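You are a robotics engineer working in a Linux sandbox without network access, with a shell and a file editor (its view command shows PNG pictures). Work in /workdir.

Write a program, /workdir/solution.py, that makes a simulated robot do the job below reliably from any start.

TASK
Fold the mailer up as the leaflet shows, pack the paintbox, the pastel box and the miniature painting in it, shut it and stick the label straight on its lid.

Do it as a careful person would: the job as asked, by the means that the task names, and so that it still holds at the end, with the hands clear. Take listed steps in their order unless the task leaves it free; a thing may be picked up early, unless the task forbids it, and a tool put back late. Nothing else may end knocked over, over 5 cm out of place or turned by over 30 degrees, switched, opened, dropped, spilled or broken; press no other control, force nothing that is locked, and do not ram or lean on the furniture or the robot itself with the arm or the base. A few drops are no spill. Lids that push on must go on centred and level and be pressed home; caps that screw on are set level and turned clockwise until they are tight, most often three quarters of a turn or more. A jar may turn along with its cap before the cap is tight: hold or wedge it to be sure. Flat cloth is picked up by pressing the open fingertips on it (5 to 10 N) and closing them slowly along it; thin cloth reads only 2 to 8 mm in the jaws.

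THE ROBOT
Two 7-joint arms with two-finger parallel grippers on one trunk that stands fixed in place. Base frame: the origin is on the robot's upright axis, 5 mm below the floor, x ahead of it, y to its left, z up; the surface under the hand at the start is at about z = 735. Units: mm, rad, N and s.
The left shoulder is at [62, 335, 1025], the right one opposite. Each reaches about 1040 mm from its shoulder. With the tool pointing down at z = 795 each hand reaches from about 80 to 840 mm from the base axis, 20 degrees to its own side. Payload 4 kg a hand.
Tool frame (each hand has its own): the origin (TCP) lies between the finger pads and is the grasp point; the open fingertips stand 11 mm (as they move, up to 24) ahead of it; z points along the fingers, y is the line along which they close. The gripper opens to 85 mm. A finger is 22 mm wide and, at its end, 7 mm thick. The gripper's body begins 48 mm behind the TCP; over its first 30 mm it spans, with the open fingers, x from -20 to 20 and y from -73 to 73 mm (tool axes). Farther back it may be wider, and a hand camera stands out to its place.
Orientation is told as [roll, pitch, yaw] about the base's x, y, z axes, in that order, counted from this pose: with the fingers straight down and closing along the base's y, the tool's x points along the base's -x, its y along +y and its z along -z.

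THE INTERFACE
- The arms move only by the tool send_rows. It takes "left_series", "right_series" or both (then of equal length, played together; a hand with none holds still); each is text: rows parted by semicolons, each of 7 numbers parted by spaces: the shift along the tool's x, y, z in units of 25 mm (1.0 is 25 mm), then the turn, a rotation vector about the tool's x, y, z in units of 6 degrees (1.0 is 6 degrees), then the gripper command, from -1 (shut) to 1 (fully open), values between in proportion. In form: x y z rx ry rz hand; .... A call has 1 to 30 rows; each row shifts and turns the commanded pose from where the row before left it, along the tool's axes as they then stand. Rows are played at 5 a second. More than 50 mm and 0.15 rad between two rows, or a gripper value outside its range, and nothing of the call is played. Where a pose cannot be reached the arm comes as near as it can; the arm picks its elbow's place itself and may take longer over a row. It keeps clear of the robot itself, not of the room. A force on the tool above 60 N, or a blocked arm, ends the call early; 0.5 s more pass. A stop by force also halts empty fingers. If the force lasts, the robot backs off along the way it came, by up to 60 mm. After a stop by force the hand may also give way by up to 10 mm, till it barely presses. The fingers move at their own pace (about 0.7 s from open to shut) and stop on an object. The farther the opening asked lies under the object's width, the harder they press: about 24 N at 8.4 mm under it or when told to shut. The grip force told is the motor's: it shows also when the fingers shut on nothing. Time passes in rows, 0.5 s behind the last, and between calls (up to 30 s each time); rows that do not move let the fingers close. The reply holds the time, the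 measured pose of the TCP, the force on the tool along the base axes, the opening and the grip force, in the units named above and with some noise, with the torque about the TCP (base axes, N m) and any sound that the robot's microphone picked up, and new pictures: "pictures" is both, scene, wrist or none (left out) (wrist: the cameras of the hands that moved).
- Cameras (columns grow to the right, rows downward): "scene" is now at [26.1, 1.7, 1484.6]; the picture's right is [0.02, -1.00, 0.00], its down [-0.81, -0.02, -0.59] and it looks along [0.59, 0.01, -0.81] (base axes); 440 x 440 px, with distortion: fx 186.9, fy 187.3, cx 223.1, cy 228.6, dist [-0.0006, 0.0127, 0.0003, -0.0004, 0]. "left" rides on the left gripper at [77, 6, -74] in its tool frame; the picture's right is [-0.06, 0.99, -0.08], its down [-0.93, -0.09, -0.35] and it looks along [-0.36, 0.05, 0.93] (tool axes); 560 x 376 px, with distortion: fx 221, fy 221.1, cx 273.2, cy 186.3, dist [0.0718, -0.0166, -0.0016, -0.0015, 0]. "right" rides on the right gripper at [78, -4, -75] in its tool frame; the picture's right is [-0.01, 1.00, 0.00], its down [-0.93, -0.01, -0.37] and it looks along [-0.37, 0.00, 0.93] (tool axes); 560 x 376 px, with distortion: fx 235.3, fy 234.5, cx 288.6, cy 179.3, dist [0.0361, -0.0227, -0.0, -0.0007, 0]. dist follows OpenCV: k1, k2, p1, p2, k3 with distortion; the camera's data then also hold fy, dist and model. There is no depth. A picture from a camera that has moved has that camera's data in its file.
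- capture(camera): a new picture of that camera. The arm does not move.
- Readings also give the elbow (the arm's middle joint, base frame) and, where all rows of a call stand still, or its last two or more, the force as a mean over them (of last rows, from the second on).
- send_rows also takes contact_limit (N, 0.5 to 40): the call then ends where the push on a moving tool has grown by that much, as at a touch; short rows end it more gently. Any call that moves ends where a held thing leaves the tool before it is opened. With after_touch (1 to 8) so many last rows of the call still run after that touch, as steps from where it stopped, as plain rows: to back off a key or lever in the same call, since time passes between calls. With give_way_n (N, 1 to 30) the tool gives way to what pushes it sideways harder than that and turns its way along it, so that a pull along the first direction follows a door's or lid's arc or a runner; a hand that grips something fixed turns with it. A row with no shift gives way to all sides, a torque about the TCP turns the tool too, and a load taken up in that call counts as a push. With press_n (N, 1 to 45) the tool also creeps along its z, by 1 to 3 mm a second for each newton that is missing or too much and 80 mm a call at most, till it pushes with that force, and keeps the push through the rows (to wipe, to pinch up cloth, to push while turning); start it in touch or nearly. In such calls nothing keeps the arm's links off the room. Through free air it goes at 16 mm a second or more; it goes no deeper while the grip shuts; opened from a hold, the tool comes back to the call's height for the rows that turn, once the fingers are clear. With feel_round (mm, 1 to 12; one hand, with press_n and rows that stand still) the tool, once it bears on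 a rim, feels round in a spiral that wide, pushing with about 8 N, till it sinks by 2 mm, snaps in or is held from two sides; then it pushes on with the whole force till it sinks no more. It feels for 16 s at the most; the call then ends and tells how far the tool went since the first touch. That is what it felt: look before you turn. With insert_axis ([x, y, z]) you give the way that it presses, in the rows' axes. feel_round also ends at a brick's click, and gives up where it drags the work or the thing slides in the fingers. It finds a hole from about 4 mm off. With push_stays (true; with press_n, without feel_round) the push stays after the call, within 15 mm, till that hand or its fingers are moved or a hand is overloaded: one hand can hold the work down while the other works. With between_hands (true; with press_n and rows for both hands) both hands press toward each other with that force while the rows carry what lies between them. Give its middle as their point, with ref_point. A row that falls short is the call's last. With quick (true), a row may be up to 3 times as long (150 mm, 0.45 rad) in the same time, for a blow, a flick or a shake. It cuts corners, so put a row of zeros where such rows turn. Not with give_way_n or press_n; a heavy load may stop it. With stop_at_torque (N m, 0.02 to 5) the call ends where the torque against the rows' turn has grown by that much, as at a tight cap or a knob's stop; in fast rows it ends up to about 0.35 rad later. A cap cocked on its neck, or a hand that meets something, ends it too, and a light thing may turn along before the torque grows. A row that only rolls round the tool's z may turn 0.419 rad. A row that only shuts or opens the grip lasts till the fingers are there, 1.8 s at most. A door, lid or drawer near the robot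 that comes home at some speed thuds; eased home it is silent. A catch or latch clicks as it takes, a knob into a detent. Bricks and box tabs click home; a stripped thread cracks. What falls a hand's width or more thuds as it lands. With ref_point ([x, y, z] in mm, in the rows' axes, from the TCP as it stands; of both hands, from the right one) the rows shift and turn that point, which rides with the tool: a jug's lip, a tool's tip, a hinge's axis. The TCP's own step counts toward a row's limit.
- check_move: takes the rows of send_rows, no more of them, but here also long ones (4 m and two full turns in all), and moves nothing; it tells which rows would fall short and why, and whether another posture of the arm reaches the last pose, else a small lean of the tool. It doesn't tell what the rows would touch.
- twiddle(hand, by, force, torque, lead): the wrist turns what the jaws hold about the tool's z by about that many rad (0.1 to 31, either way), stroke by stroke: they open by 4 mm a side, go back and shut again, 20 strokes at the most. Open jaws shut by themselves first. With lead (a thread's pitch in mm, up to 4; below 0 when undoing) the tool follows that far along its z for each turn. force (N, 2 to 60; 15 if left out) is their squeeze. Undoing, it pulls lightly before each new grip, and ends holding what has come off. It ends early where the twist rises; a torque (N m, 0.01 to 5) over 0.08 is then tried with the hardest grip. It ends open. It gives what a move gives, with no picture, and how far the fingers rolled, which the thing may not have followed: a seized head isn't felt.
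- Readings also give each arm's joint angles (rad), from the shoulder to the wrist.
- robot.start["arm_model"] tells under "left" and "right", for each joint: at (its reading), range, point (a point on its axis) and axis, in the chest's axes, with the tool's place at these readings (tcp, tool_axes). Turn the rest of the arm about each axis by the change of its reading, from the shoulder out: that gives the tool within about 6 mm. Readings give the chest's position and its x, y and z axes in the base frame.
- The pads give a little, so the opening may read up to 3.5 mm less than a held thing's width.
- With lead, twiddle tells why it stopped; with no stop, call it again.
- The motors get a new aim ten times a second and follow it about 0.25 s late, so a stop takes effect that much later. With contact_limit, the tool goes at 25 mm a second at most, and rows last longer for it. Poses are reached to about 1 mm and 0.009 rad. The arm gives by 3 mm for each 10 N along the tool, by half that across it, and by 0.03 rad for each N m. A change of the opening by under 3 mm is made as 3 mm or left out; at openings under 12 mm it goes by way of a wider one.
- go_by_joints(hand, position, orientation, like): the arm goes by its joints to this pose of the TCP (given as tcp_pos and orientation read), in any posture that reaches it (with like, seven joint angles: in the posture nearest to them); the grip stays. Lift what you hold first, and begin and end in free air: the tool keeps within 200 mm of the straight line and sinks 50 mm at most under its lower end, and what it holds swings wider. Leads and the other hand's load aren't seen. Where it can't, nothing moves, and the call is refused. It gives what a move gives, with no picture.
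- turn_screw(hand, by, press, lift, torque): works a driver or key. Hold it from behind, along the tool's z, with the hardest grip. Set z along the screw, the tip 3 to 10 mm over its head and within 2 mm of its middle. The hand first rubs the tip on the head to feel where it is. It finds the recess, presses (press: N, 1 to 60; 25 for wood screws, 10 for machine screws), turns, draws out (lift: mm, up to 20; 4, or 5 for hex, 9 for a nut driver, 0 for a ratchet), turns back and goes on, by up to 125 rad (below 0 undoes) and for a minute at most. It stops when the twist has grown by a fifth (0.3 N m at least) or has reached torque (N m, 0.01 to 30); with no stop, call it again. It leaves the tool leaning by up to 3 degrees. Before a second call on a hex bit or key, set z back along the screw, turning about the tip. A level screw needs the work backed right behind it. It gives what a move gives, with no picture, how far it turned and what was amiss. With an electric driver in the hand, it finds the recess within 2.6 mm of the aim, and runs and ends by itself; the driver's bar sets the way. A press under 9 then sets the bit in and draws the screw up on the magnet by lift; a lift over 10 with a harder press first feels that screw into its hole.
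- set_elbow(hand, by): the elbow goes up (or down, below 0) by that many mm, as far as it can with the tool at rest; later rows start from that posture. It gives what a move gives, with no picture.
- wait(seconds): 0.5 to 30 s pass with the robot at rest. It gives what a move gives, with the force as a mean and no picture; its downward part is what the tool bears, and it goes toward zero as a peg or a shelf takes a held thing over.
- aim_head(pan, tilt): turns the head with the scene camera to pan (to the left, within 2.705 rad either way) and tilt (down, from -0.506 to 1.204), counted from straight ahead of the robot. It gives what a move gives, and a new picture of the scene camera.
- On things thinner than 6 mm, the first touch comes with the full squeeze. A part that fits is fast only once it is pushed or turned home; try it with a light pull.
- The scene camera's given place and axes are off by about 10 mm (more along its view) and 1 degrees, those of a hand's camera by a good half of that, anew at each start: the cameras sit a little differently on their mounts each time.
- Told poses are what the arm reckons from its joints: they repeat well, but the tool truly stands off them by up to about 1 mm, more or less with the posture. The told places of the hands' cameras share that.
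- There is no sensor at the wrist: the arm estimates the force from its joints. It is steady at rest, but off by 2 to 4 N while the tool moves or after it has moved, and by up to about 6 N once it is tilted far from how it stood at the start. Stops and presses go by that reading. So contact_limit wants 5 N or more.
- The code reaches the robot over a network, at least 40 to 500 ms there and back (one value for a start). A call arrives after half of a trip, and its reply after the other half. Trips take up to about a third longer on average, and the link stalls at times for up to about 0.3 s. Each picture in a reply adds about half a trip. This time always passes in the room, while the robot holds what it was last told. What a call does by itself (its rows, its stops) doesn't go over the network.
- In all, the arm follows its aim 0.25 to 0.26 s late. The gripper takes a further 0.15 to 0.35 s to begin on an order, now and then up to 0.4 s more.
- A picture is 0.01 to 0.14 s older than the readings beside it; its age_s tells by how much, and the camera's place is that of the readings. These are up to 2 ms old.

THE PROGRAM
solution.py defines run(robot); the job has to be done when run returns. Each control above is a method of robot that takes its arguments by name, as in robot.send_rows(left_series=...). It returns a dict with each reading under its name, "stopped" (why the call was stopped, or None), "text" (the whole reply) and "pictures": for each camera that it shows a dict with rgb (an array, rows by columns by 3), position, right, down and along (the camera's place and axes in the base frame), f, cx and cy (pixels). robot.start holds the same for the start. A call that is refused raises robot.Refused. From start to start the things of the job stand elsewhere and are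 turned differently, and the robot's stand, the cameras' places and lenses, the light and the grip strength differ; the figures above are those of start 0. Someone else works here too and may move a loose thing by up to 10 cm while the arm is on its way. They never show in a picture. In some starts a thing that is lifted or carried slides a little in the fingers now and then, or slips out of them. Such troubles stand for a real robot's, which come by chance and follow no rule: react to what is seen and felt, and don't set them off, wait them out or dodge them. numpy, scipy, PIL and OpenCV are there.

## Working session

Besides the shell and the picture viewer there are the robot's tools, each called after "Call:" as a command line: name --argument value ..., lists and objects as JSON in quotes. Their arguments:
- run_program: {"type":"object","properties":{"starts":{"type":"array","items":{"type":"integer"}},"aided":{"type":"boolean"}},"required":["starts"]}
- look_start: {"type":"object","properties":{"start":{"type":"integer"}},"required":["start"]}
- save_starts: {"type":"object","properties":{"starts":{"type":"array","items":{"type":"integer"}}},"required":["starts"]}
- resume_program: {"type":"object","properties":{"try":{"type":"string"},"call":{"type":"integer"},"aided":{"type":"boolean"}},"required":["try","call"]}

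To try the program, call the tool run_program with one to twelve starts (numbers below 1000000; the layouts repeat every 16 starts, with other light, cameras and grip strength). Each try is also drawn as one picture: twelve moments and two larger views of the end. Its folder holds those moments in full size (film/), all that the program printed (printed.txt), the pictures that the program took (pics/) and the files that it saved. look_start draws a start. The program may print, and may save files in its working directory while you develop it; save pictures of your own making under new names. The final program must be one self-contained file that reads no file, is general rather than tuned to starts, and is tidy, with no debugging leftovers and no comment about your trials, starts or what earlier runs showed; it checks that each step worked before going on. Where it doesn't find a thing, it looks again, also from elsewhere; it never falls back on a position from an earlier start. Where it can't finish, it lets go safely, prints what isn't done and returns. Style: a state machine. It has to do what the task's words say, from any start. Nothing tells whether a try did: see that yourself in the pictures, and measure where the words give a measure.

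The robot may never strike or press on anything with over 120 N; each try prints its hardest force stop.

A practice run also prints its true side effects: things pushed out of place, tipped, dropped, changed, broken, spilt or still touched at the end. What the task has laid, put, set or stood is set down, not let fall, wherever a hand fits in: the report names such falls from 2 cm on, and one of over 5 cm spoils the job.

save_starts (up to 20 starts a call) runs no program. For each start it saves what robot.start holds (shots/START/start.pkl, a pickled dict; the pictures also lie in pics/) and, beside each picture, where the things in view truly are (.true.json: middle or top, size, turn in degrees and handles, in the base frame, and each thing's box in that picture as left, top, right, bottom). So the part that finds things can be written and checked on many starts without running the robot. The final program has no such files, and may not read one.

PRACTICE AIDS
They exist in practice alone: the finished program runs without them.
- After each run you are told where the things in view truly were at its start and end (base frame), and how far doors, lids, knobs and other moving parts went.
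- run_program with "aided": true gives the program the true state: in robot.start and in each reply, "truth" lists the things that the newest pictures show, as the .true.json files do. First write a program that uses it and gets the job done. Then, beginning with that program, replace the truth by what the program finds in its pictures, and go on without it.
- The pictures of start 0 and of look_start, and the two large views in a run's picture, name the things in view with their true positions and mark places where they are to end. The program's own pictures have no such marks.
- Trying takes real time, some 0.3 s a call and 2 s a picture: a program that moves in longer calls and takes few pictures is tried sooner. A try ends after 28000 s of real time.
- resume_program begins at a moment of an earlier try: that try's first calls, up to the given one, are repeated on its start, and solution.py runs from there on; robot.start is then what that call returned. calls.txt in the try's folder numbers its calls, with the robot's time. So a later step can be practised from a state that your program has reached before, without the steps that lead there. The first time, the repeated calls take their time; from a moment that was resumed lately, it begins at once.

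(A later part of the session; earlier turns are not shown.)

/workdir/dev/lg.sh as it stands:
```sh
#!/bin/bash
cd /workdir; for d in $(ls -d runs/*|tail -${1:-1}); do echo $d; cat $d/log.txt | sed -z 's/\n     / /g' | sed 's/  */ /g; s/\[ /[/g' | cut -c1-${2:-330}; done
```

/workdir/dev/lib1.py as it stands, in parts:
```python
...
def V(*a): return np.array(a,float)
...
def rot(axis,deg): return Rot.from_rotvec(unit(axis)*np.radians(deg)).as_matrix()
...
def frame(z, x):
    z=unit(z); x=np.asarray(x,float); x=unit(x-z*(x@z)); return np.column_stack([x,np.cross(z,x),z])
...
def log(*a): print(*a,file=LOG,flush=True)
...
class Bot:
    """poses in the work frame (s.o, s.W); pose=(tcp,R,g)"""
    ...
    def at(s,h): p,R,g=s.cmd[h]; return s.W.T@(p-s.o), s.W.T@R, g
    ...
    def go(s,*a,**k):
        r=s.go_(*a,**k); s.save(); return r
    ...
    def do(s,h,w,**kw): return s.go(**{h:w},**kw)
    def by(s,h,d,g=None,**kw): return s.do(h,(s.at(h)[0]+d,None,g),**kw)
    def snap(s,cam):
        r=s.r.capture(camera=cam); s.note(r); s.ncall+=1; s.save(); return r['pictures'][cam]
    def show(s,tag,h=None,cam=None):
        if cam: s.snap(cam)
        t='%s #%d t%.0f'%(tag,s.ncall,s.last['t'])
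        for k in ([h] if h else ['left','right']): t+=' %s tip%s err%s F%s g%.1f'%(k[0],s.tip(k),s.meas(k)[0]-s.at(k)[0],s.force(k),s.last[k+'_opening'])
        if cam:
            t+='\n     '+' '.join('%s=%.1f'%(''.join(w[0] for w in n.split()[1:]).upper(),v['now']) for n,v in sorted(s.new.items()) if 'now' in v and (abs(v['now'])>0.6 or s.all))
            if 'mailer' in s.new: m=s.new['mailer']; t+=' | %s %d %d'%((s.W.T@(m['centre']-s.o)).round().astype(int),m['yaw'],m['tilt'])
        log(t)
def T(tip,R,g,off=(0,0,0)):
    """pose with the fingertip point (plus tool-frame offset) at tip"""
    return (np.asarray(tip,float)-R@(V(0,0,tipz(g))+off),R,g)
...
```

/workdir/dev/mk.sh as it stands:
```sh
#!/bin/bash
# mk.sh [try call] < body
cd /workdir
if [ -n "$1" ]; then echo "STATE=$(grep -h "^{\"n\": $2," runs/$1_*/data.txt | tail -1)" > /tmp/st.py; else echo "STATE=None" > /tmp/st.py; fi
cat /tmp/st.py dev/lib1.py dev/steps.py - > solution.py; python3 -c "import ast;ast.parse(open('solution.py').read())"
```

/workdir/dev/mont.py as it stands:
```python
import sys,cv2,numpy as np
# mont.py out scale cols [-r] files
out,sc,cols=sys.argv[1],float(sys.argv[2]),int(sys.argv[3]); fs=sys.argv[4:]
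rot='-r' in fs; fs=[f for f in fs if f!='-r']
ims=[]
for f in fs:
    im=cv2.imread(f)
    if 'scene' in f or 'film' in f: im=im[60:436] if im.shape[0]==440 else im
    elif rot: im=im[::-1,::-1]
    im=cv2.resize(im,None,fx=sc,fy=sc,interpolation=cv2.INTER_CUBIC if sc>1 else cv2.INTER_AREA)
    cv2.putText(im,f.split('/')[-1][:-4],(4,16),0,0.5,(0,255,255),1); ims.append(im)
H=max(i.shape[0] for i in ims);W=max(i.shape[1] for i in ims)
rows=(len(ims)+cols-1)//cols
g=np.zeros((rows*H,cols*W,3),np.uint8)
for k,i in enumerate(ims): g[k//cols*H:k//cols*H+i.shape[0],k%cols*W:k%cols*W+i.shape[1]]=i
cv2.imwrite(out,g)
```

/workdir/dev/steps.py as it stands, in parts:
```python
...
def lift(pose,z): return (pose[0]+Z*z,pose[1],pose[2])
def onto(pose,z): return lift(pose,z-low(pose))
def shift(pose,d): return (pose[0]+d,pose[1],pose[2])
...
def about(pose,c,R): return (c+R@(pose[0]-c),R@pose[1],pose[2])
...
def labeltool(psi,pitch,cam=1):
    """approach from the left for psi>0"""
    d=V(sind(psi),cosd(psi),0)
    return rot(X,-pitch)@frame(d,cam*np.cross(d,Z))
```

Call:
resume_program --try "047_start15" --call 340 --aided true

```text
start 15: the program ran to its end; ended at 730 s after 25 calls; force stops 0; side effects: none; picture: runs/048_start15/film.png
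truly, at the start (base frame, mm): mailer middle [397.0, -26.0, 728.0], turned -89.0 degrees; paintbox middle [585.0, 221.0, 734.0], turned -107.0 degrees; mailer inside top [401.0, -26.0, 729.0], turned -89.0 degrees; pastel box middle [474.0, 366.0, 734.0], turned -70.0 degrees; miniature painting middle [643.0, 422.0, 735.0], turned 37.0 degrees; label middle [447.0, -392.0, 801.0], turned -101.0 degrees; mailer left inner wall middle [394.0, 183.0, 728.0], turned to 0.0 degrees (shut 90.0, open 0.0); leaflet middle [837.0, 313.0, 859.0], turned -89.0 degrees; mailer left lid wing middle [579.0, 90.0, 728.0], turned to 0.0 degrees (shut 90.0, open 0.0); mailer left back ear middle [486.0, 96.0, 728.0], turned to 0.0 degrees (shut 90.0, open 0.0); mailer left wall top middle [394.0, 146.0, 728.0], turned to 0.0 degrees (shut 90.0, open 0.0); mailer back wall middle [490.0, -25.0, 728.0], turned to -0.0 degrees (shut 90.0, open 0.0); mailer right back ear middle [490.0, -145.0, 728.0], turned to 0.0 degrees (shut 90.0, open 0.0); mailer right outer wall middle [399.0, -160.0, 728.0], turned to -0.0 degrees (shut 90.0, open 0.0); mailer left outer wall middle [395.0, 107.0, 728.0], turned to -0.0 degrees (shut 90.0, open 0.0); mailer lid middle [581.0, -23.0, 728.0], turned to -0.0 degrees (shut 90.0, open 0.0)
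truly, at the end (base frame, mm): label middle [446.0, -391.0, 801.0], turned -101.0 degrees; label feeder middle [480.0, -398.0, 764.0], turned -101.0 degrees; mailer right wall top middle [499.0, -111.0, 798.0], turned to 92.7 degrees (shut 90.0, open 0.0); mailer right outer wall middle [499.0, -115.0, 763.0], turned to 89.6 degrees (shut 90.0, open 0.0); mailer right inner wall middle [498.0, -107.0, 763.0], turned to 86.7 degrees (shut 90.0, open 0.0); mailer lid middle [491.0, -16.0, 795.0], turned to 91.3 degrees (shut 90.0, open 0.0); mailer front wall middle [433.0, -21.0, 762.0], turned to 89.3 degrees (shut 90.0, open 0.0); mailer tuck flap middle [436.0, -21.0, 761.0], turned to 88.3 degrees (shut 90.0, open 0.0); mailer back wall middle [547.0, -12.0, 763.0], turned to 91.1 degrees (shut 90.0, open 0.0)
truly, parts that move: mailer left inner wall turns from 90 (shut) to 0 (open) degrees: 0 at the start, 0 to 87.5 on the way, 87.5 at the end; mailer left lid wing turns from 90 (shut) to 0 (open) degrees: 0 at the start, 0 to 92.2 on the way, 92.2 at the end; mailer left back ear turns from 90 (shut) to 0 (open) degrees: 0 at the start, 0 to 0 on the way, 0 at the end; mailer left wall top turns from 90 (shut) to 0 (open) degrees: 0 at the start, 0 to 91.9 on the way, 91.9 at the end; mailer back wall turns from 90 (shut) to 0 (open) degrees: -0 at the start, -0 to 91.1 on the way, 91.1 at the end; mailer right back ear turns from 90 (shut) to 0 (open) degrees: 0 at the start, 0 to 0 on the way, 0 at the end; mailer right outer wall turns from 90 (shut) to 0 (open) degrees: -0 at the start, -0 to 89.6 on the way, 89.6 at the end; mailer left outer wall turns from 90 (shut) to 0 (open) degrees: -0 at the start, -0 to 89.6 on the way, 89.6 at the end
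```

```bash
cd /workdir; dev/lg.sh 1 200; cat > dev/crop.py <<'E'
import sys,cv2,numpy as np
# crop.py out scale cols x0 x1 y0 y1 files
out,sc,cols=sys.argv[1],float(sys.argv[2]),int(sys.argv[3]); x0,x1,y0,y1=map(int,sys.argv[4:8]); fs=sys.argv[8:]
ims=[cv2.resize(cv2.imread(f)[y0:y1,x0:x1],None,fx=sc,fy=sc,interpolation=cv2.INTER_CUBIC) for f in fs]
for i,f in zip(ims,fs): cv2.putText(i,f.split('/')[-1][:-4],(4,16),0,0.5,(0,255,255),1)
ims+=[ims[0]*0]*(-len(ims)%cols)
cv2.imwrite(out,np.vstack([np.hstack(ims[k:k+cols]) for k in range(0,len(ims),cols)]))
E
python3 dev/crop.py pics/b.png 1.6 4 190 430 20 220 $(ls runs/048*/pics/*.png | tail -12)
```

```text
runs/048_start15
pull3 #342 t701 l tip[-6.5 -39.1 4.2] err[1.5 3.8 0.2] F[4.7 4.1 -2.5] g0.4 [447.0, -392.0, 804.0] [800.0, 807.0] [482.0, -399.0, 764.0]
pull6 #344 t703 l tip[-6.9 -39.1 4.3] err[1.2 6.8 0.3] F[8. 9.1 -4.3] g0.4 [447.0, -392.0, 804.0] [800.0, 807.0] [482.0, -399.0, 764.0]
pull10 #346 t705 l tip[-8. -41. 4.5] err[0.2 8.8 0.5] F[7.2 10.7 -4. ] g0.4 [446.0, -391.0, 804.0] [800.0, 807.0] [480.0, -398.0, 764.0]
a15 #348 t708 l tip[-8.2 -39.6 10.6] err[-0.1 2.1 -1.5] F[-0.5 0.9 -3.6] g0.4 [446.0, -391.0, 808.0] [800.0, 815.0] [480.0, -398.0, 764.0]
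a30 #350 t710 l tip[-7.9 -36. 16.3] err[0.2 1.6 -1.9] F[0. 0.7 -2.5] g0.4 [446.0, -392.0, 811.0] [800.0, 822.0] [480.0, -398.0, 764.0]
a45 #352 t712 l tip[-8. -31.2 20.7] err[0.1 1. -2.4] F[-2.8 -0.3 -2.5] g0.4 [446.0, -392.0, 814.0] [800.0, 828.0] [480.0, -398.0, 764.0]
a60 #354 t715 l tip[-6.1 -26.3 25. ] err[2. -0.6 -1.7] F[-1.2 -0.4 -4.4] g0.4 [446.0, -392.0, 816.0] [800.0, 832.0] [480.0, -398.0, 764.0]
a75 #356 t718 l tip[-5.1 -19.7 27.8] err[2.8 -1.2 -0.6] F[1.4 -3.2 -3.6] g0.4 [445.0, -393.0, 817.0] [800.0, 834.0] [480.0, -398.0, 764.0]
up #358 t720 l tip[-5.5 -14.7 32.7] err[2.5 -2.2 -3.6] F[0.7 -4.7 -6. ] g1.5 [446.0, -393.0, 817.0] [800.0, 834.0] [480.0, -398.0, 764.0]
 # 359 ['stopped in row 8 (left hand): the held thing left the tool; the commanded pose is now the measured one']
up #361 t724 l tip[-7.8 -5.8 44.4] err[0.2 0.6 0. ] F[-0.1 2.1 -3.8] g0.0 [446.0, -391.0, 801.0] [800.0, 802.0] [480.0, -398.0, 764.0]
up #363 t726 l tip[-8.4 -0.2 52.7] err[-0.4 0.2 0.3] F[0.9 -1.1 -1.6] g0.0 [446.0, -391.0, 801.0] [800.0, 802.0] [480.0, -398.0, 764.0]
up #365 t729 l tip[-8.6 5.2 60.8] err[-0.6 -0.4 0.4] F[1.3 0.4 -3.5] g0.0 [446.0, -391.0, 801.0] [800.0, 802.0] [480.0, -398.0, 764.0]
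```

View /workdir/pics/b.png

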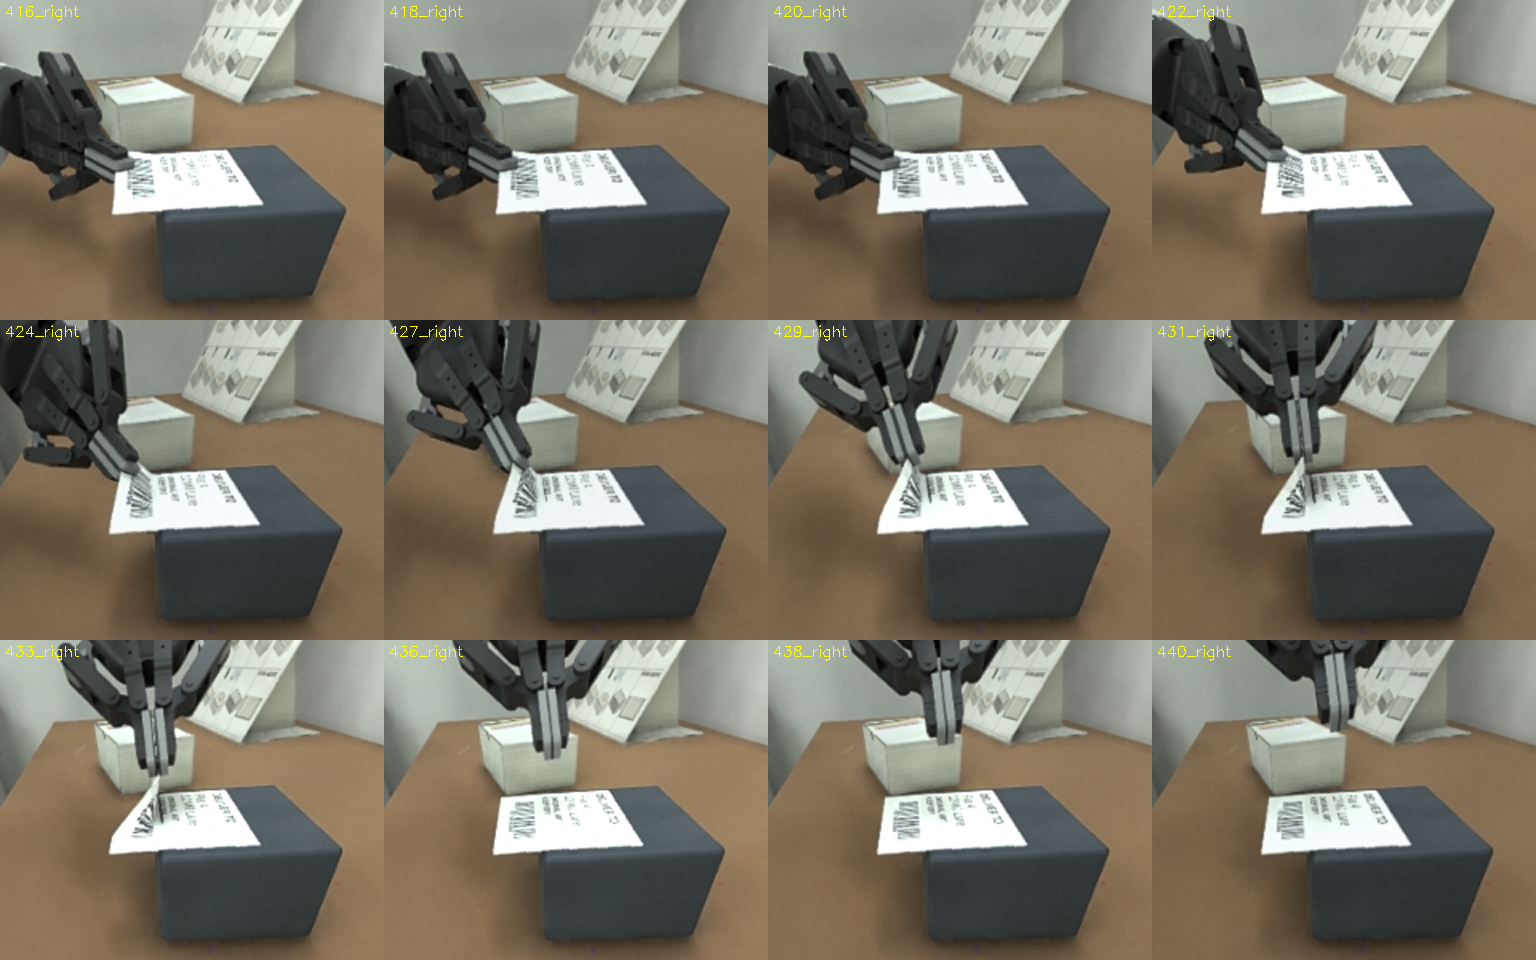

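```bash
cd /workdir; dev/mk.sh 047 338 <<'E'
def run(robot):
    b=Bot(robot); h='left'
    def sh(t):
        b.snap('right'); l=b.new.get('label',{}); f=b.new.get('label feeder',{}); b.show(t,h); log('      ',l.get('centre'),l.get('foot_top_z'),l.get('tilt'),f.get('centre'))
    R=labeltool(60,0); p=T(V(-29,-38,0),R,0); op=(p[0],R,20)
    b.do(h,[shift(b.at(h),V(-20,-20,0)),shift(op,-R[:,2]*20),op],settle=1); b.do(h,p,settle=4); sh('grip')
    for a in (10,20,30):
        b.do(h,about(p,V(0,-16,0),rot(X,-a)),rstep=0.07,settle=3); sh('a%d'%a)
    for i in range(8):
        b.by(h,V(0,0,4),step=2,settle=4); sh('up')
E
python3 dev/dry.py 2>&1 | tail -5
```

```text
 t 25.799999999999972
left min [ 0.94  1.07 -0.05  1.68 -0.22 -1.55  0.98] max [ 1.18  1.36  0.14  1.78  0.4  -1.03  1.51]
right min [-1.6   1.92 -1.63  1.25  0.62  1.71  1.66] max [-1.6   1.92 -1.63  1.25  0.62  1.71  1.66]
hand-hand (168, 339) body-table (-65, 339)
```

Call:
resume_program --try "047_start15" --call 338 --aided true

```text
start 15: the program ran to its end; ended at 726 s after 25 calls; force stops 0; side effects: art label is still touched; picture: runs/049_start15/film.png
truly, at the start (base frame, mm): mailer middle [397.0, -26.0, 728.0], turned -89.0 degrees; paintbox middle [585.0, 221.0, 734.0], turned -107.0 degrees; mailer inside top [401.0, -26.0, 729.0], turned -89.0 degrees; pastel box middle [474.0, 366.0, 734.0], turned -70.0 degrees; miniature painting middle [643.0, 422.0, 735.0], turned 37.0 degrees; label middle [447.0, -392.0, 801.0], turned -101.0 degrees; mailer left inner wall middle [394.0, 183.0, 728.0], turned to 0.0 degrees (shut 90.0, open 0.0); leaflet middle [837.0, 313.0, 859.0], turned -89.0 degrees; mailer left lid wing middle [579.0, 90.0, 728.0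], turned to 0.0 degrees (shut 90.0, open 0.0); mailer left back ear middle [486.0, 96.0, 728.0], turned to 0.0 degrees (shut 90.0, open 0.0); mailer left wall top middle [394.0, 146.0, 728.0], turned to 0.0 degrees (shut 90.0, open 0.0); mailer back wall middle [490.0, -25.0, 728.0], turned to -0.0 degrees (shut 90.0, open 0.0); mailer right back ear middle [490.0, -145.0, 728.0], turned to 0.0 degrees (shut 90.0, open 0.0); mailer right outer wall middle [399.0, -160.0, 728.0], turned to -0.0 degrees (shut 90.0, open 0.0); mailer left outer wall middle [395.0, 107.0, 728.0], turned to -0.0 degrees (shut 90.0, open 0.0); mailer lid middle [581.0, -23.0, 728.0], turned to -0.0 degrees (shut 90.0, open 0.0)
truly, at the end (base frame, mm): label middle [444.0, -392.0, 825.0], turned -102.0 degrees; label feeder middle [482.0, -399.0, 764.0], turned -101.0 degrees; mailer right wall top middle [499.0, -111.0, 798.0], turned to 92.7 degrees (shut 90.0, open 0.0); mailer right outer wall middle [499.0, -115.0, 763.0], turned to 89.6 degrees (shut 90.0, open 0.0); mailer right inner wall middle [498.0, -107.0, 763.0], turned to 86.7 degrees (shut 90.0, open 0.0); mailer front wall middle [433.0, -21.0, 762.0], turned to 89.3 degrees (shut 90.0, open 0.0); mailer lid middle [491.0, -16.0, 795.0], turned to 91.3 degrees (shut 90.0, open 0.0); mailer left wall top middle [483.0, 79.0, 798.0], turned to 91.9 degrees (shut 90.0, open 0.0)
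truly, parts that move: mailer left inner wall turns from 90 (shut) to 0 (open) degrees: 0 at the start, 0 to 87.5 on the way, 87.5 at the end; mailer left lid wing turns from 90 (shut) to 0 (open) degrees: 0 at the start, 0 to 92.2 on the way, 92.2 at the end; mailer left back ear turns from 90 (shut) to 0 (open) degrees: 0 at the start, 0 to 0 on the way, 0 at the end; mailer left wall top turns from 90 (shut) to 0 (open) degrees: 0 at the start, 0 to 91.9 on the way, 91.9 at the end; mailer back wall turns from 90 (shut) to 0 (open) degrees: -0 at the start, -0 to 91.1 on the way, 91.1 at the end; mailer right back ear turns from 90 (shut) to 0 (open) degrees: 0 at the start, 0 to 0 on the way, 0 at the end; mailer right outer wall turns from 90 (shut) to 0 (open) degrees: -0 at the start, -0 to 89.6 on the way, 89.6 at the end; mailer left outer wall turns from 90 (shut) to 0 (open) degrees: -0 at the start, -0 to 89.6 on the way, 89.6 at the end
```

```bash
cd /workdir; dev/lg.sh 1 200; python3 dev/crop.py pics/b.png 1.6 4 190 430 20 220 $(ls runs/049*/pics/*.png | tail -12)
```

```text
runs/049_start15
grip #341 t700 l tip[-27.2 -38. 0.4] err[1.9 -0.1 0.3] F[-0.8 -1.8 -1.2] g0.4 [447.0, -392.0, 801.0] [800.0, 802.0] 0 [482.0, -399.0, 764.0]
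a10 #343 t703 l tip[-27. -37.9 3.9] err[2. -0.3 -0.1] F[1.9 1.9 0.9] g0.4 [447.0, -392.0, 804.0] [800.0, 807.0] 0 [482.0, -399.0, 764.0]
a20 #345 t705 l tip[-27.1 -36.8 7.6] err[1.9 -0.3 -0. ] F[2.1 0.2 0.1] g0.4 [447.0, -392.0, 806.0] [800.0, 813.0] 0 [482.0, -399.0, 764.0]
a30 #347 t707 l tip[-26.9 -35.5 11.4] err[2.1 -0.5 0.4] F[0.7 -1.3 1.3] g0.4 [447.0, -392.0, 809.0] [800.0, 817.0] 0 [482.0, -399.0, 764.0]
up #349 t710 l tip[-27.1 -35.2 11.8] err[1.9 -0.2 -3.1] F[2.4 1.1 -4.3] g0.4 [447.0, -392.0, 809.0] [800.0, 818.0] 0 [482.0, -399.0, 764.0]
up #351 t712 l tip[-26.7 -35.1 18.3] err[2.3 -0. -0.7] F[3.2 0.5 -1. ] g0.4 [447.0, -393.0, 812.0] [800.0, 825.0] 11 [482.0, -399.0, 764.0]
up #353 t714 l tip[-26.8 -35.4 21.9] err[2.2 -0.4 -1.1] F[0.5 0.9 -1.7] g0.4 [447.0, -392.0, 815.0] [801.0, 828.0] 11 [482.0, -399.0, 764.0]
up #355 t716 l tip[-27. -35.3 26.5] err[2. -0.3 -0.5] F[0.7 1.1 -2.7] g0.4 [446.0, -392.0, 817.0] [801.0, 833.0] 15 [482.0, -399.0, 764.0]
up #357 t719 l tip[-27. -35.3 30.2] err[2. -0.3 -0.8] F[1.8 1.5 -1.9] g0.4 [446.0, -392.0, 819.0] [801.0, 836.0] 18 [482.0, -399.0, 764.0]
up #359 t721 l tip[-27.1 -35.3 34.3] err[1.8 -0.2 -0.7] F[1.1 -0.3 -1.6] g0.4 [445.0, -392.0, 821.0] [801.0, 840.0] 22 [482.0, -399.0, 764.0]
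up #361 t723 l tip[-27.1 -35.3 37.8] err[1.8 -0.2 -1.2] F[0.8 -0.6 -1.5] g0.4 [445.0, -392.0, 823.0] [801.0, 844.0] 25 [482.0, -399.0, 764.0]
up #363 t726 l tip[-27.2 -35.2 41.8] err[1.8 -0.1 -1.2] F[0.9 0.5 -1.6] g0.4 [444.0, -392.0, 825.0] [801.0, 848.0] 28 [482.0, -399.0, 764.0]
```

View /workdir/pics/b.png

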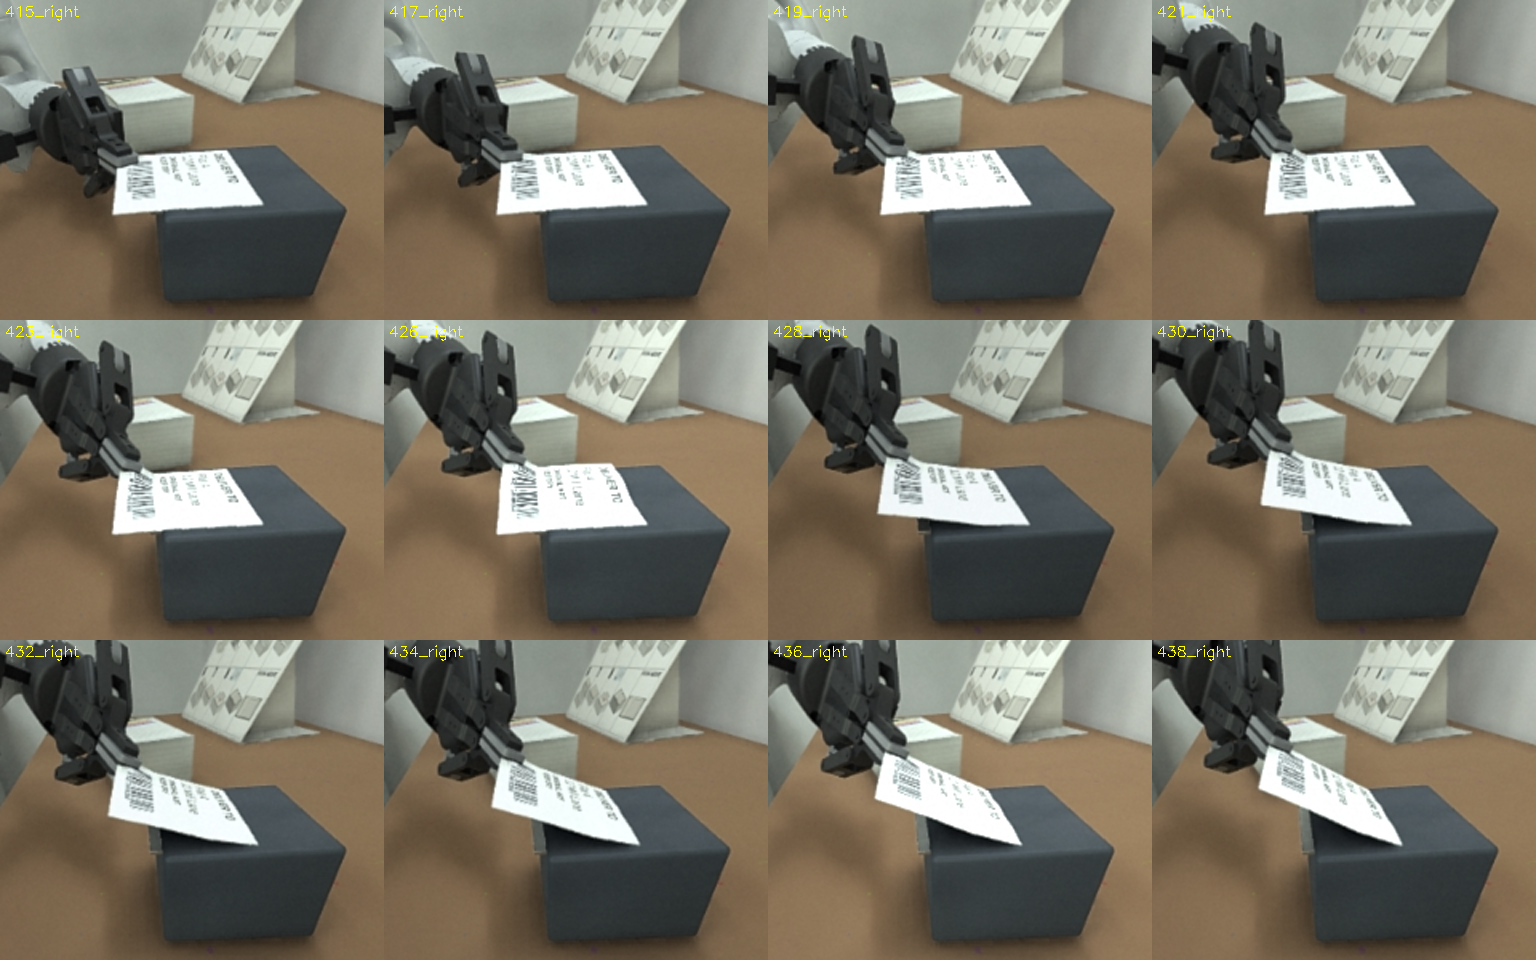

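```bash
cd /workdir
dev/mk.sh 049 363 <<'E'
def run(robot):
    b=Bot(robot); h='left'
    def sh(t):
        b.snap('right'); l=b.new.get('label',{}); f=b.new.get('label feeder',{}); b.show(t,h); log('      ',l.get('centre'),l.get('foot_top_z'),l.get('tilt'),l.get('yaw'),f.get('centre'))
    b.by(h,V(0,-3,25),step=4,settle=3); sh('up'); b.snap('left')
    b.do(h,T(V(-29,-38,55),labeltool(60,10),0),settle=4); sh('p10'); b.snap('left')
    b.do(h,T(V(-29,-38,55),labeltool(60,0),0),settle=4); sh('p0'); b.snap('left')
    b.do(h,T(V(-29,-38,75),rot(Y,25)@labeltool(60,0),0),settle=4); sh('r25'); b.snap('left'); b.snap('scene')
E
python3 dev/dry.py 2>&1 | tail -5; ls pics
```

```text
 t 9.4
left min [ 0.94  0.92 -0.    1.76  0.21 -1.45  0.97] max [ 1.19  1.23  0.25  1.82  0.41 -0.82  1.45]
right min [-1.6   1.92 -1.63  1.25  0.62  1.71  1.66] max [-1.6   1.92 -1.63  1.25  0.62  1.71  1.66]
hand-hand (177, 364) body-table (-35, 364)
a.png
all_scene.png
b.png
c.png
d.png
```

Call:
resume_program --try "049_start15" --call 363 --aided true

```text
start 15: the program ran to its end; ended at 739 s after 13 calls; force stops 0; side effects: art label is still touched; picture: runs/050_start15/film.png
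truly, at the start (base frame, mm): mailer middle [397.0, -26.0, 728.0], turned -89.0 degrees; paintbox middle [585.0, 221.0, 734.0], turned -107.0 degrees; mailer inside top [401.0, -26.0, 729.0], turned -89.0 degrees; pastel box middle [474.0, 366.0, 734.0], turned -70.0 degrees; miniature painting middle [643.0, 422.0, 735.0], turned 37.0 degrees; label middle [447.0, -392.0, 801.0], turned -101.0 degrees; mailer left inner wall middle [394.0, 183.0, 728.0], turned to 0.0 degrees (shut 90.0, open 0.0); leaflet middle [837.0, 313.0, 859.0], turned -89.0 degrees; mailer left lid wing middle [579.0, 90.0, 728.0], turned to 0.0 degrees (shut 90.0, open 0.0); mailer left back ear middle [486.0, 96.0, 728.0], turned to 0.0 degrees (shut 90.0, open 0.0); mailer left wall top middle [394.0, 146.0, 728.0], turned to 0.0 degrees (shut 90.0, open 0.0); mailer back wall middle [490.0, -25.0, 728.0], turned to -0.0 degrees (shut 90.0, open 0.0); mailer right back ear middle [490.0, -145.0, 728.0], turned to 0.0 degrees (shut 90.0, open 0.0); mailer right outer wall middle [399.0, -160.0, 728.0], turned to -0.0 degrees (shut 90.0, open 0.0); mailer left outer wall middle [395.0, 107.0, 728.0], turned to -0.0 degrees (shut 90.0, open 0.0); mailer lid middle [581.0, -23.0, 728.0], turned to -0.0 degrees (shut 90.0, open 0.0)
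truly, at the end (base frame, mm): label middle [444.0, -384.0, 848.0], turned -105.0 degrees; label feeder middle [482.0, -399.0, 764.0], turned -101.0 degrees; mailer right outer wall middle [499.0, -115.0, 763.0], turned to 89.6 degrees (shut 90.0, open 0.0); mailer front wall middle [433.0, -21.0, 762.0], turned to 89.3 degrees (shut 90.0, open 0.0)
truly, parts that move: mailer left inner wall turns from 90 (shut) to 0 (open) degrees: 0 at the start, 0 to 87.5 on the way, 87.5 at the end; mailer left lid wing turns from 90 (shut) to 0 (open) degrees: 0 at the start, 0 to 0 on the way, 0 at the end; mailer left back ear turns from 90 (shut) to 0 (open) degrees: 0 at the start, 0 to 0 on the way, 0 at the end; mailer left wall top turns from 90 (shut) to 0 (open) degrees: 0 at the start, 0 to 91.9 on the way, 91.9 at the end; mailer back wall turns from 90 (shut) to 0 (open) degrees: -0 at the start, -0 to -0 on the way, -0 at the end; mailer right back ear turns from 90 (shut) to 0 (open) degrees: 0 at the start, 0 to 0 on the way, 0 at the end; mailer right outer wall turns from 90 (shut) to 0 (open) degrees: -0 at the start, -0 to 89.6 on the way, 89.6 at the end; mailer left outer wall turns from 90 (shut) to 0 (open) degrees: -0 at the start, -0 to -0 on the way, -0 at the end
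```

```bash
cd /workdir; dev/lg.sh 1 200; python3 dev/mont.py pics/b.png 0.7 4 $(ls runs/050*/pics/*.png | tail -9)
```

```text
runs/050_start15
up #365 t729 l tip[-26.9 -39. 67.9] err[2.1 -1. -0.1] F[3.3 -1.3 -2.7] g0.4 [434.0, -389.0, 842.0] [805.0, 879.0] 45 -107.0 [482.0, -399.0, 764.0]
p10 #368 t732 l tip[-27.5 -38.9 54. ] err[1.5 -1. -0.9] F[-0.1 -0.3 -2.3] g0.4 [441.0, -390.0, 837.0] [807.0, 866.0] 31 -106.0 [482.0, -399.0, 764.0]
p0 #371 t734 l tip[-26.5 -38.7 54.4] err[2.5 -0.7 -0.5] F[3. 0.9 -2.2] g0.4 [442.0, -391.0, 842.0] [817.0, 867.0] 25 -105.0 [482.0, -399.0, 764.0]
r25 #374 t737 l tip[-26.8 -38.4 74.2] err[2.3 -0.5 -0.8] F[0.5 0.3 -0.8] g0.4 [444.0, -384.0, 848.0] [812.0, 885.0] 40 -105.0 [482.0, -399.0, 764.0]
```

View /workdir/pics/b.png

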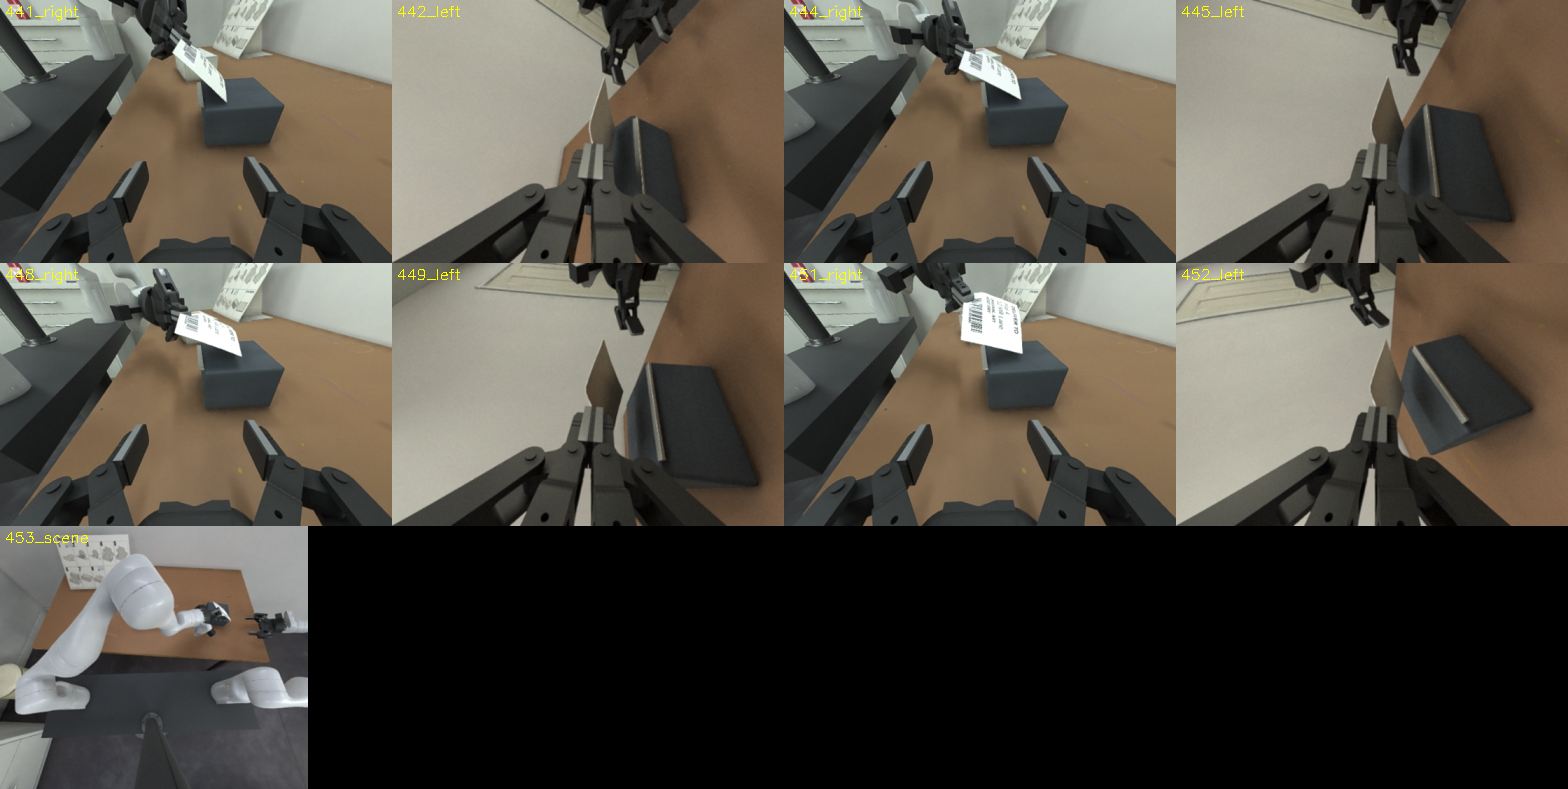

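```bash
cd /workdir; dev/mk.sh 050 371 <<'E'
def run(robot):
    b=Bot(robot); h='left'
    def sh(t):
        b.snap('right'); l=b.new.get('label',{}); b.show(t); log('      ',l and b.W.T@(l['centre']-b.o),l.get('foot_top_z'),l.get('tilt'),l.get('yaw'))
    b.o=V(491,-16,726.1); b.W=rot(Z,-85.3)
    P=lambda z,p,dy=0: T(V(-29,-36+dy,72+z),labeltool(60,p),0)
    b.go(left=[lift(b.at(h),30),shift(P(90,10),V(60,60,0)),P(75,10)],right=lift(b.at('right'),100))
    Rr=rot(Y,15)@frame(-Z,-X)
    b.do('right',T(V(90,10,150),Rr,0),settle=2); sh('hover')
    for z in (45,35,27,22):
        b.do(h,P(z,15,2),step=3,settle=3); sh('z%d'%z)
    b.do('right',[T(V(30,35,100),Rr,0),onto(T(V(30,35,0),Rr,0),76)]); b.by('right',V(0,0,-7),step=2,settle=3); sh('press')
    b.do(h,(None,None,12),settle=3); sh('open')
    for i in range(3): b.by(h,V(-4,-9,2),step=3,settle=3); sh('back')
E
python3 dev/dry.py 2>&1 | tail -5
```

```text
 t 27.79999999999997
left min [ 0.22  1.11  0.04  1.77  0.21 -2.04  1.29] max [ 1.08  1.43  0.35  2.53  0.89 -1.41  1.92]
right min [-1.61  1.   -1.71  1.29  0.49  1.01  0.51] max [-0.19  1.87 -1.22  1.9   0.96  1.7   1.61]
hand-hand (67, 386) body-table (-36, 386)
```

```bash
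cd /workdir; sed -i 's/T(V(-29,-36+dy,72+z)/T(V(1,-36+dy,72+z)/; s/T(V(30,35,100),Rr,0),onto(T(V(30,35,0)/T(V(60,35,100),Rr,0),onto(T(V(60,35,0)/; s/V(90,10,150)/V(110,10,150)/' solution.py; python3 dev/dry.py 2>&1 | tail -5
```

```text
 t 27.59999999999997
left min [ 0.33  1.1  -0.    1.77  0.21 -2.04  1.28] max [ 1.08  1.4   0.31  2.51  0.74 -1.41  1.84]
right min [-1.61  1.01 -1.71  1.29  0.49  1.03  0.54] max [-0.26  1.87 -1.24  1.88  0.97  1.7   1.61]
hand-hand (67, 386) body-table (-36, 386)
```

Call:
resume_program --try "050_start15" --call 371 --aided true

```text
start 15: the program ran to its end; ended at 767 s after 22 calls; force stops 0; side effects: art label is still touched; picture: runs/051_start15/film.png
truly, at the start (base frame, mm): mailer middle [397.0, -26.0, 728.0], turned -89.0 degrees; paintbox middle [585.0, 221.0, 734.0], turned -107.0 degrees; mailer inside top [401.0, -26.0, 729.0], turned -89.0 degrees; pastel box middle [474.0, 366.0, 734.0], turned -70.0 degrees; miniature painting middle [643.0, 422.0, 735.0], turned 37.0 degrees; label middle [447.0, -392.0, 801.0], turned -101.0 degrees; mailer left inner wall middle [394.0, 183.0, 728.0], turned to 0.0 degrees (shut 90.0, open 0.0); leaflet middle [837.0, 313.0, 859.0], turned -89.0 degrees; mailer left lid wing middle [579.0, 90.0, 728.0], turned to 0.0 degrees (shut 90.0, open 0.0); mailer left back ear middle [486.0, 96.0, 728.0], turned to 0.0 degrees (shut 90.0, open 0.0); mailer left wall top middle [394.0, 146.0, 728.0], turned to 0.0 degrees (shut 90.0, open 0.0); mailer back wall middle [490.0, -25.0, 728.0], turned to -0.0 degrees (shut 90.0, open 0.0); mailer right back ear middle [490.0, -145.0, 728.0], turned to 0.0 degrees (shut 90.0, open 0.0); mailer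 right outer wall middle [399.0, -160.0, 728.0], turned to -0.0 degrees (shut 90.0, open 0.0); mailer left outer wall middle [395.0, 107.0, 728.0], turned to -0.0 degrees (shut 90.0, open 0.0); mailer lid middle [581.0, -23.0, 728.0], turned to -0.0 degrees (shut 90.0, open 0.0)
truly, at the end (base frame, mm): label middle [490.0, -45.0, 797.0], turned -85.0 degrees; mailer right wall top middle [499.0, -111.0, 798.0], turned to 92.7 degrees (shut 90.0, open 0.0); mailer right lid wing middle [500.0, -101.0, 769.0], turned to 92.8 degrees (shut 90.0, open 0.0); mailer right inner wall middle [499.0, -107.0, 763.0], turned to 86.7 degrees (shut 90.0, open 0.0); mailer front wall middle [435.0, -20.0, 762.0], turned to 89.6 degrees (shut 90.0, open 0.0); mailer tuck flap middle [437.0, -20.0, 762.0], turned to 88.1 degrees (shut 90.0, open 0.0); mailer right outer wall middle [499.0, -114.0, 763.0], turned to 89.6 degrees (shut 90.0, open 0.0); mailer lid middle [493.0, -16.0, 795.0], turned to 91.5 degrees (shut 90.0, open 0.0); mailer back wall middle [549.0, -12.0, 763.0], turned to 90.8 degrees (shut 90.0, open 0.0); mailer left wall top middle [485.0, 79.0, 798.0], turned to 91.9 degrees (shut 90.0, open 0.0); mailer left lid wing middle [488.0, 70.0, 769.0], turned to 92.2 degrees (shut 90.0, open 0.0); mailer left inner wall middle [485.0, 75.0, 763.0], turned to 87.5 degrees (shut 90.0, open 0.0); label feeder middle [482.0, -399.0, 764.0], turned -101.0 degrees
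truly, parts that move: mailer left inner wall turns from 90 (shut) to 0 (open) degrees: 0 at the start, 0 to 87.5 on the way, 87.5 at the end; mailer left lid wing turns from 90 (shut) to 0 (open) degrees: 0 at the start, 0 to 92.2 on the way, 92.2 at the end; mailer left back ear turns from 90 (shut) to 0 (open) degrees: 0 at the start, 0 to 0 on the way, 0 at the end; mailer left wall top turns from 90 (shut) to 0 (open) degrees: 0 at the start, 0 to 91.9 on the way, 91.9 at the end; mailer back wall turns from 90 (shut) to 0 (open) degrees: -0 at the start, -0 to 91.1 on the way, 90.8 at the end; mailer right back ear turns from 90 (shut) to 0 (open) degrees: 0 at the start, 0 to 0 on the way, 0 at the end; mailer right outer wall turns from 90 (shut) to 0 (open) degrees: -0 at the start, -0 to 89.6 on the way, 89.6 at the end; mailer left outer wall turns from 90 (shut) to 0 (open) degrees: -0 at the start, -0 to 89.6 on the way, 89.6 at the end
```

```bash
cd /workdir; dev/lg.sh 1 260; python3 dev/mont.py pics/b.png 0.7 4 $(ls runs/051*/pics/*.png | tail -10)
```

```text
runs/051_start15
hover #374 t741 l tip[2.9 -37.9 146.7] err[2. -2. -0.3] F[2.2 -1.4 -0.9] g0.4 r tip[109.4 10.8 149.7] err[-0.5 0.8 -0.3] F[-1.5 0.7 0.2] g0.0 [28.5 -7.4 127.9] [824.0, 884.0] 31 -90.0
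z45 #376 t745 l tip[3.2 -36.1 116.5] err[2.2 -2.1 -0.4] F[1. -1.4 -1. ] g0.4 r tip[109.8 10.5 149.6] err[-0.3 0.5 -0.4] F[-1.1 0.2 0.3] g0.0 [29.8 -3.5 98.9] [798.0, 851.0] 30 -89.0
z35 #378 t748 l tip[2.6 -35.8 106.8] err[1.6 -1.9 -0.1] F[2.1 -3.1 -1.4] g0.4 r tip[109.8 10.5 149.6] err[-0.3 0.5 -0.4] F[-1.2 0.2 0.2] g0.0 [30.1 -0.5 92.9] [799.0, 838.0] 23 -87.0
z27 #380 t750 l tip[3.1 -36.4 100.1] err[2.1 -2.5 1.2] F[0.8 -2.3 4. ] g0.4 r tip[109.7 10.5 149.7] err[-0.3 0.4 -0.3] F[-1.1 0.2 0.3] g0.0 [30.1 0.5 87.9] [799.0, 829.0] 18 -86.0
z22 #382 t752 l tip[3.4 -37.4 98.6] err[2.4 -3.4 4.8] F[0.5 -4.9 11.1] g0.4 r tip[109.7 10.4 149.8] err[-0.3 0.3 -0.2] F[-1.1 0.2 0.3] g0.0 [30.1 -0.5 86.9] [799.0, 828.0] 17 -86.0
press #385 t756 l tip[3.5 -37.3 98.3] err[2.5 -3.4 4.6] F[1.3 -4. 11. ] g0.4 r tip[59.2 35.1 75.6] err[-0.7 0.1 3.8] F[-0.2 -2.4 9.2] g0.0 [30. -1.5 85.9] [797.0, 828.0] 24 -90.0
open #387 t759 l tip[5.2 -38.1 101.6] err[4.1 -4.3 8. ] F[1.2 -2.8 3.7] g10.3 r tip[59.1 35.2 75.1] err[-0.8 0.2 3.3] F[-0.4 -2.2 8.6] g0.0 [30.9 -2.5 85.9] [797.0, 826.0] 27 -89.0
back #389 t762 l tip[-1.1 -44.9 95.5] err[1.7 -2.1 -0.4] F[0.6 -1.1 -0.6] g12.2 r tip[59.1 35.8 75.2] err[-0.9 0.7 3.4] F[-0.7 -1.2 8.2] g0.0 [28.9 -2.4 82.9] [797.0, 820.0] 8 -86.0
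back #391 t764 l tip[-4.6 -54.1 98.2] err[2.1 -2.2 0.2] F[0.1 0.4 -1.6] g12.2 r tip[59.1 35.9 75.2] err[-0.9 0.8 3.4] F[-0.8 -1.1 8.1] g0.0 [28.9 -2.4 81.9] [797.0, 818.0] 6 -86.0
back #393 t766 l tip[-9.6 -63.4 99.9] err[1.1 -2.5 -0.1] F[0.6 -0.7 -1.9] g12.2 r tip[59.1 35.8 75.2] err[-0.9 0.7 3.4] F[-0.7 -1.1 8.1] g0.0 [28.8 -3.4 70.9] [795.0, 799.0] 2 -85.0
```

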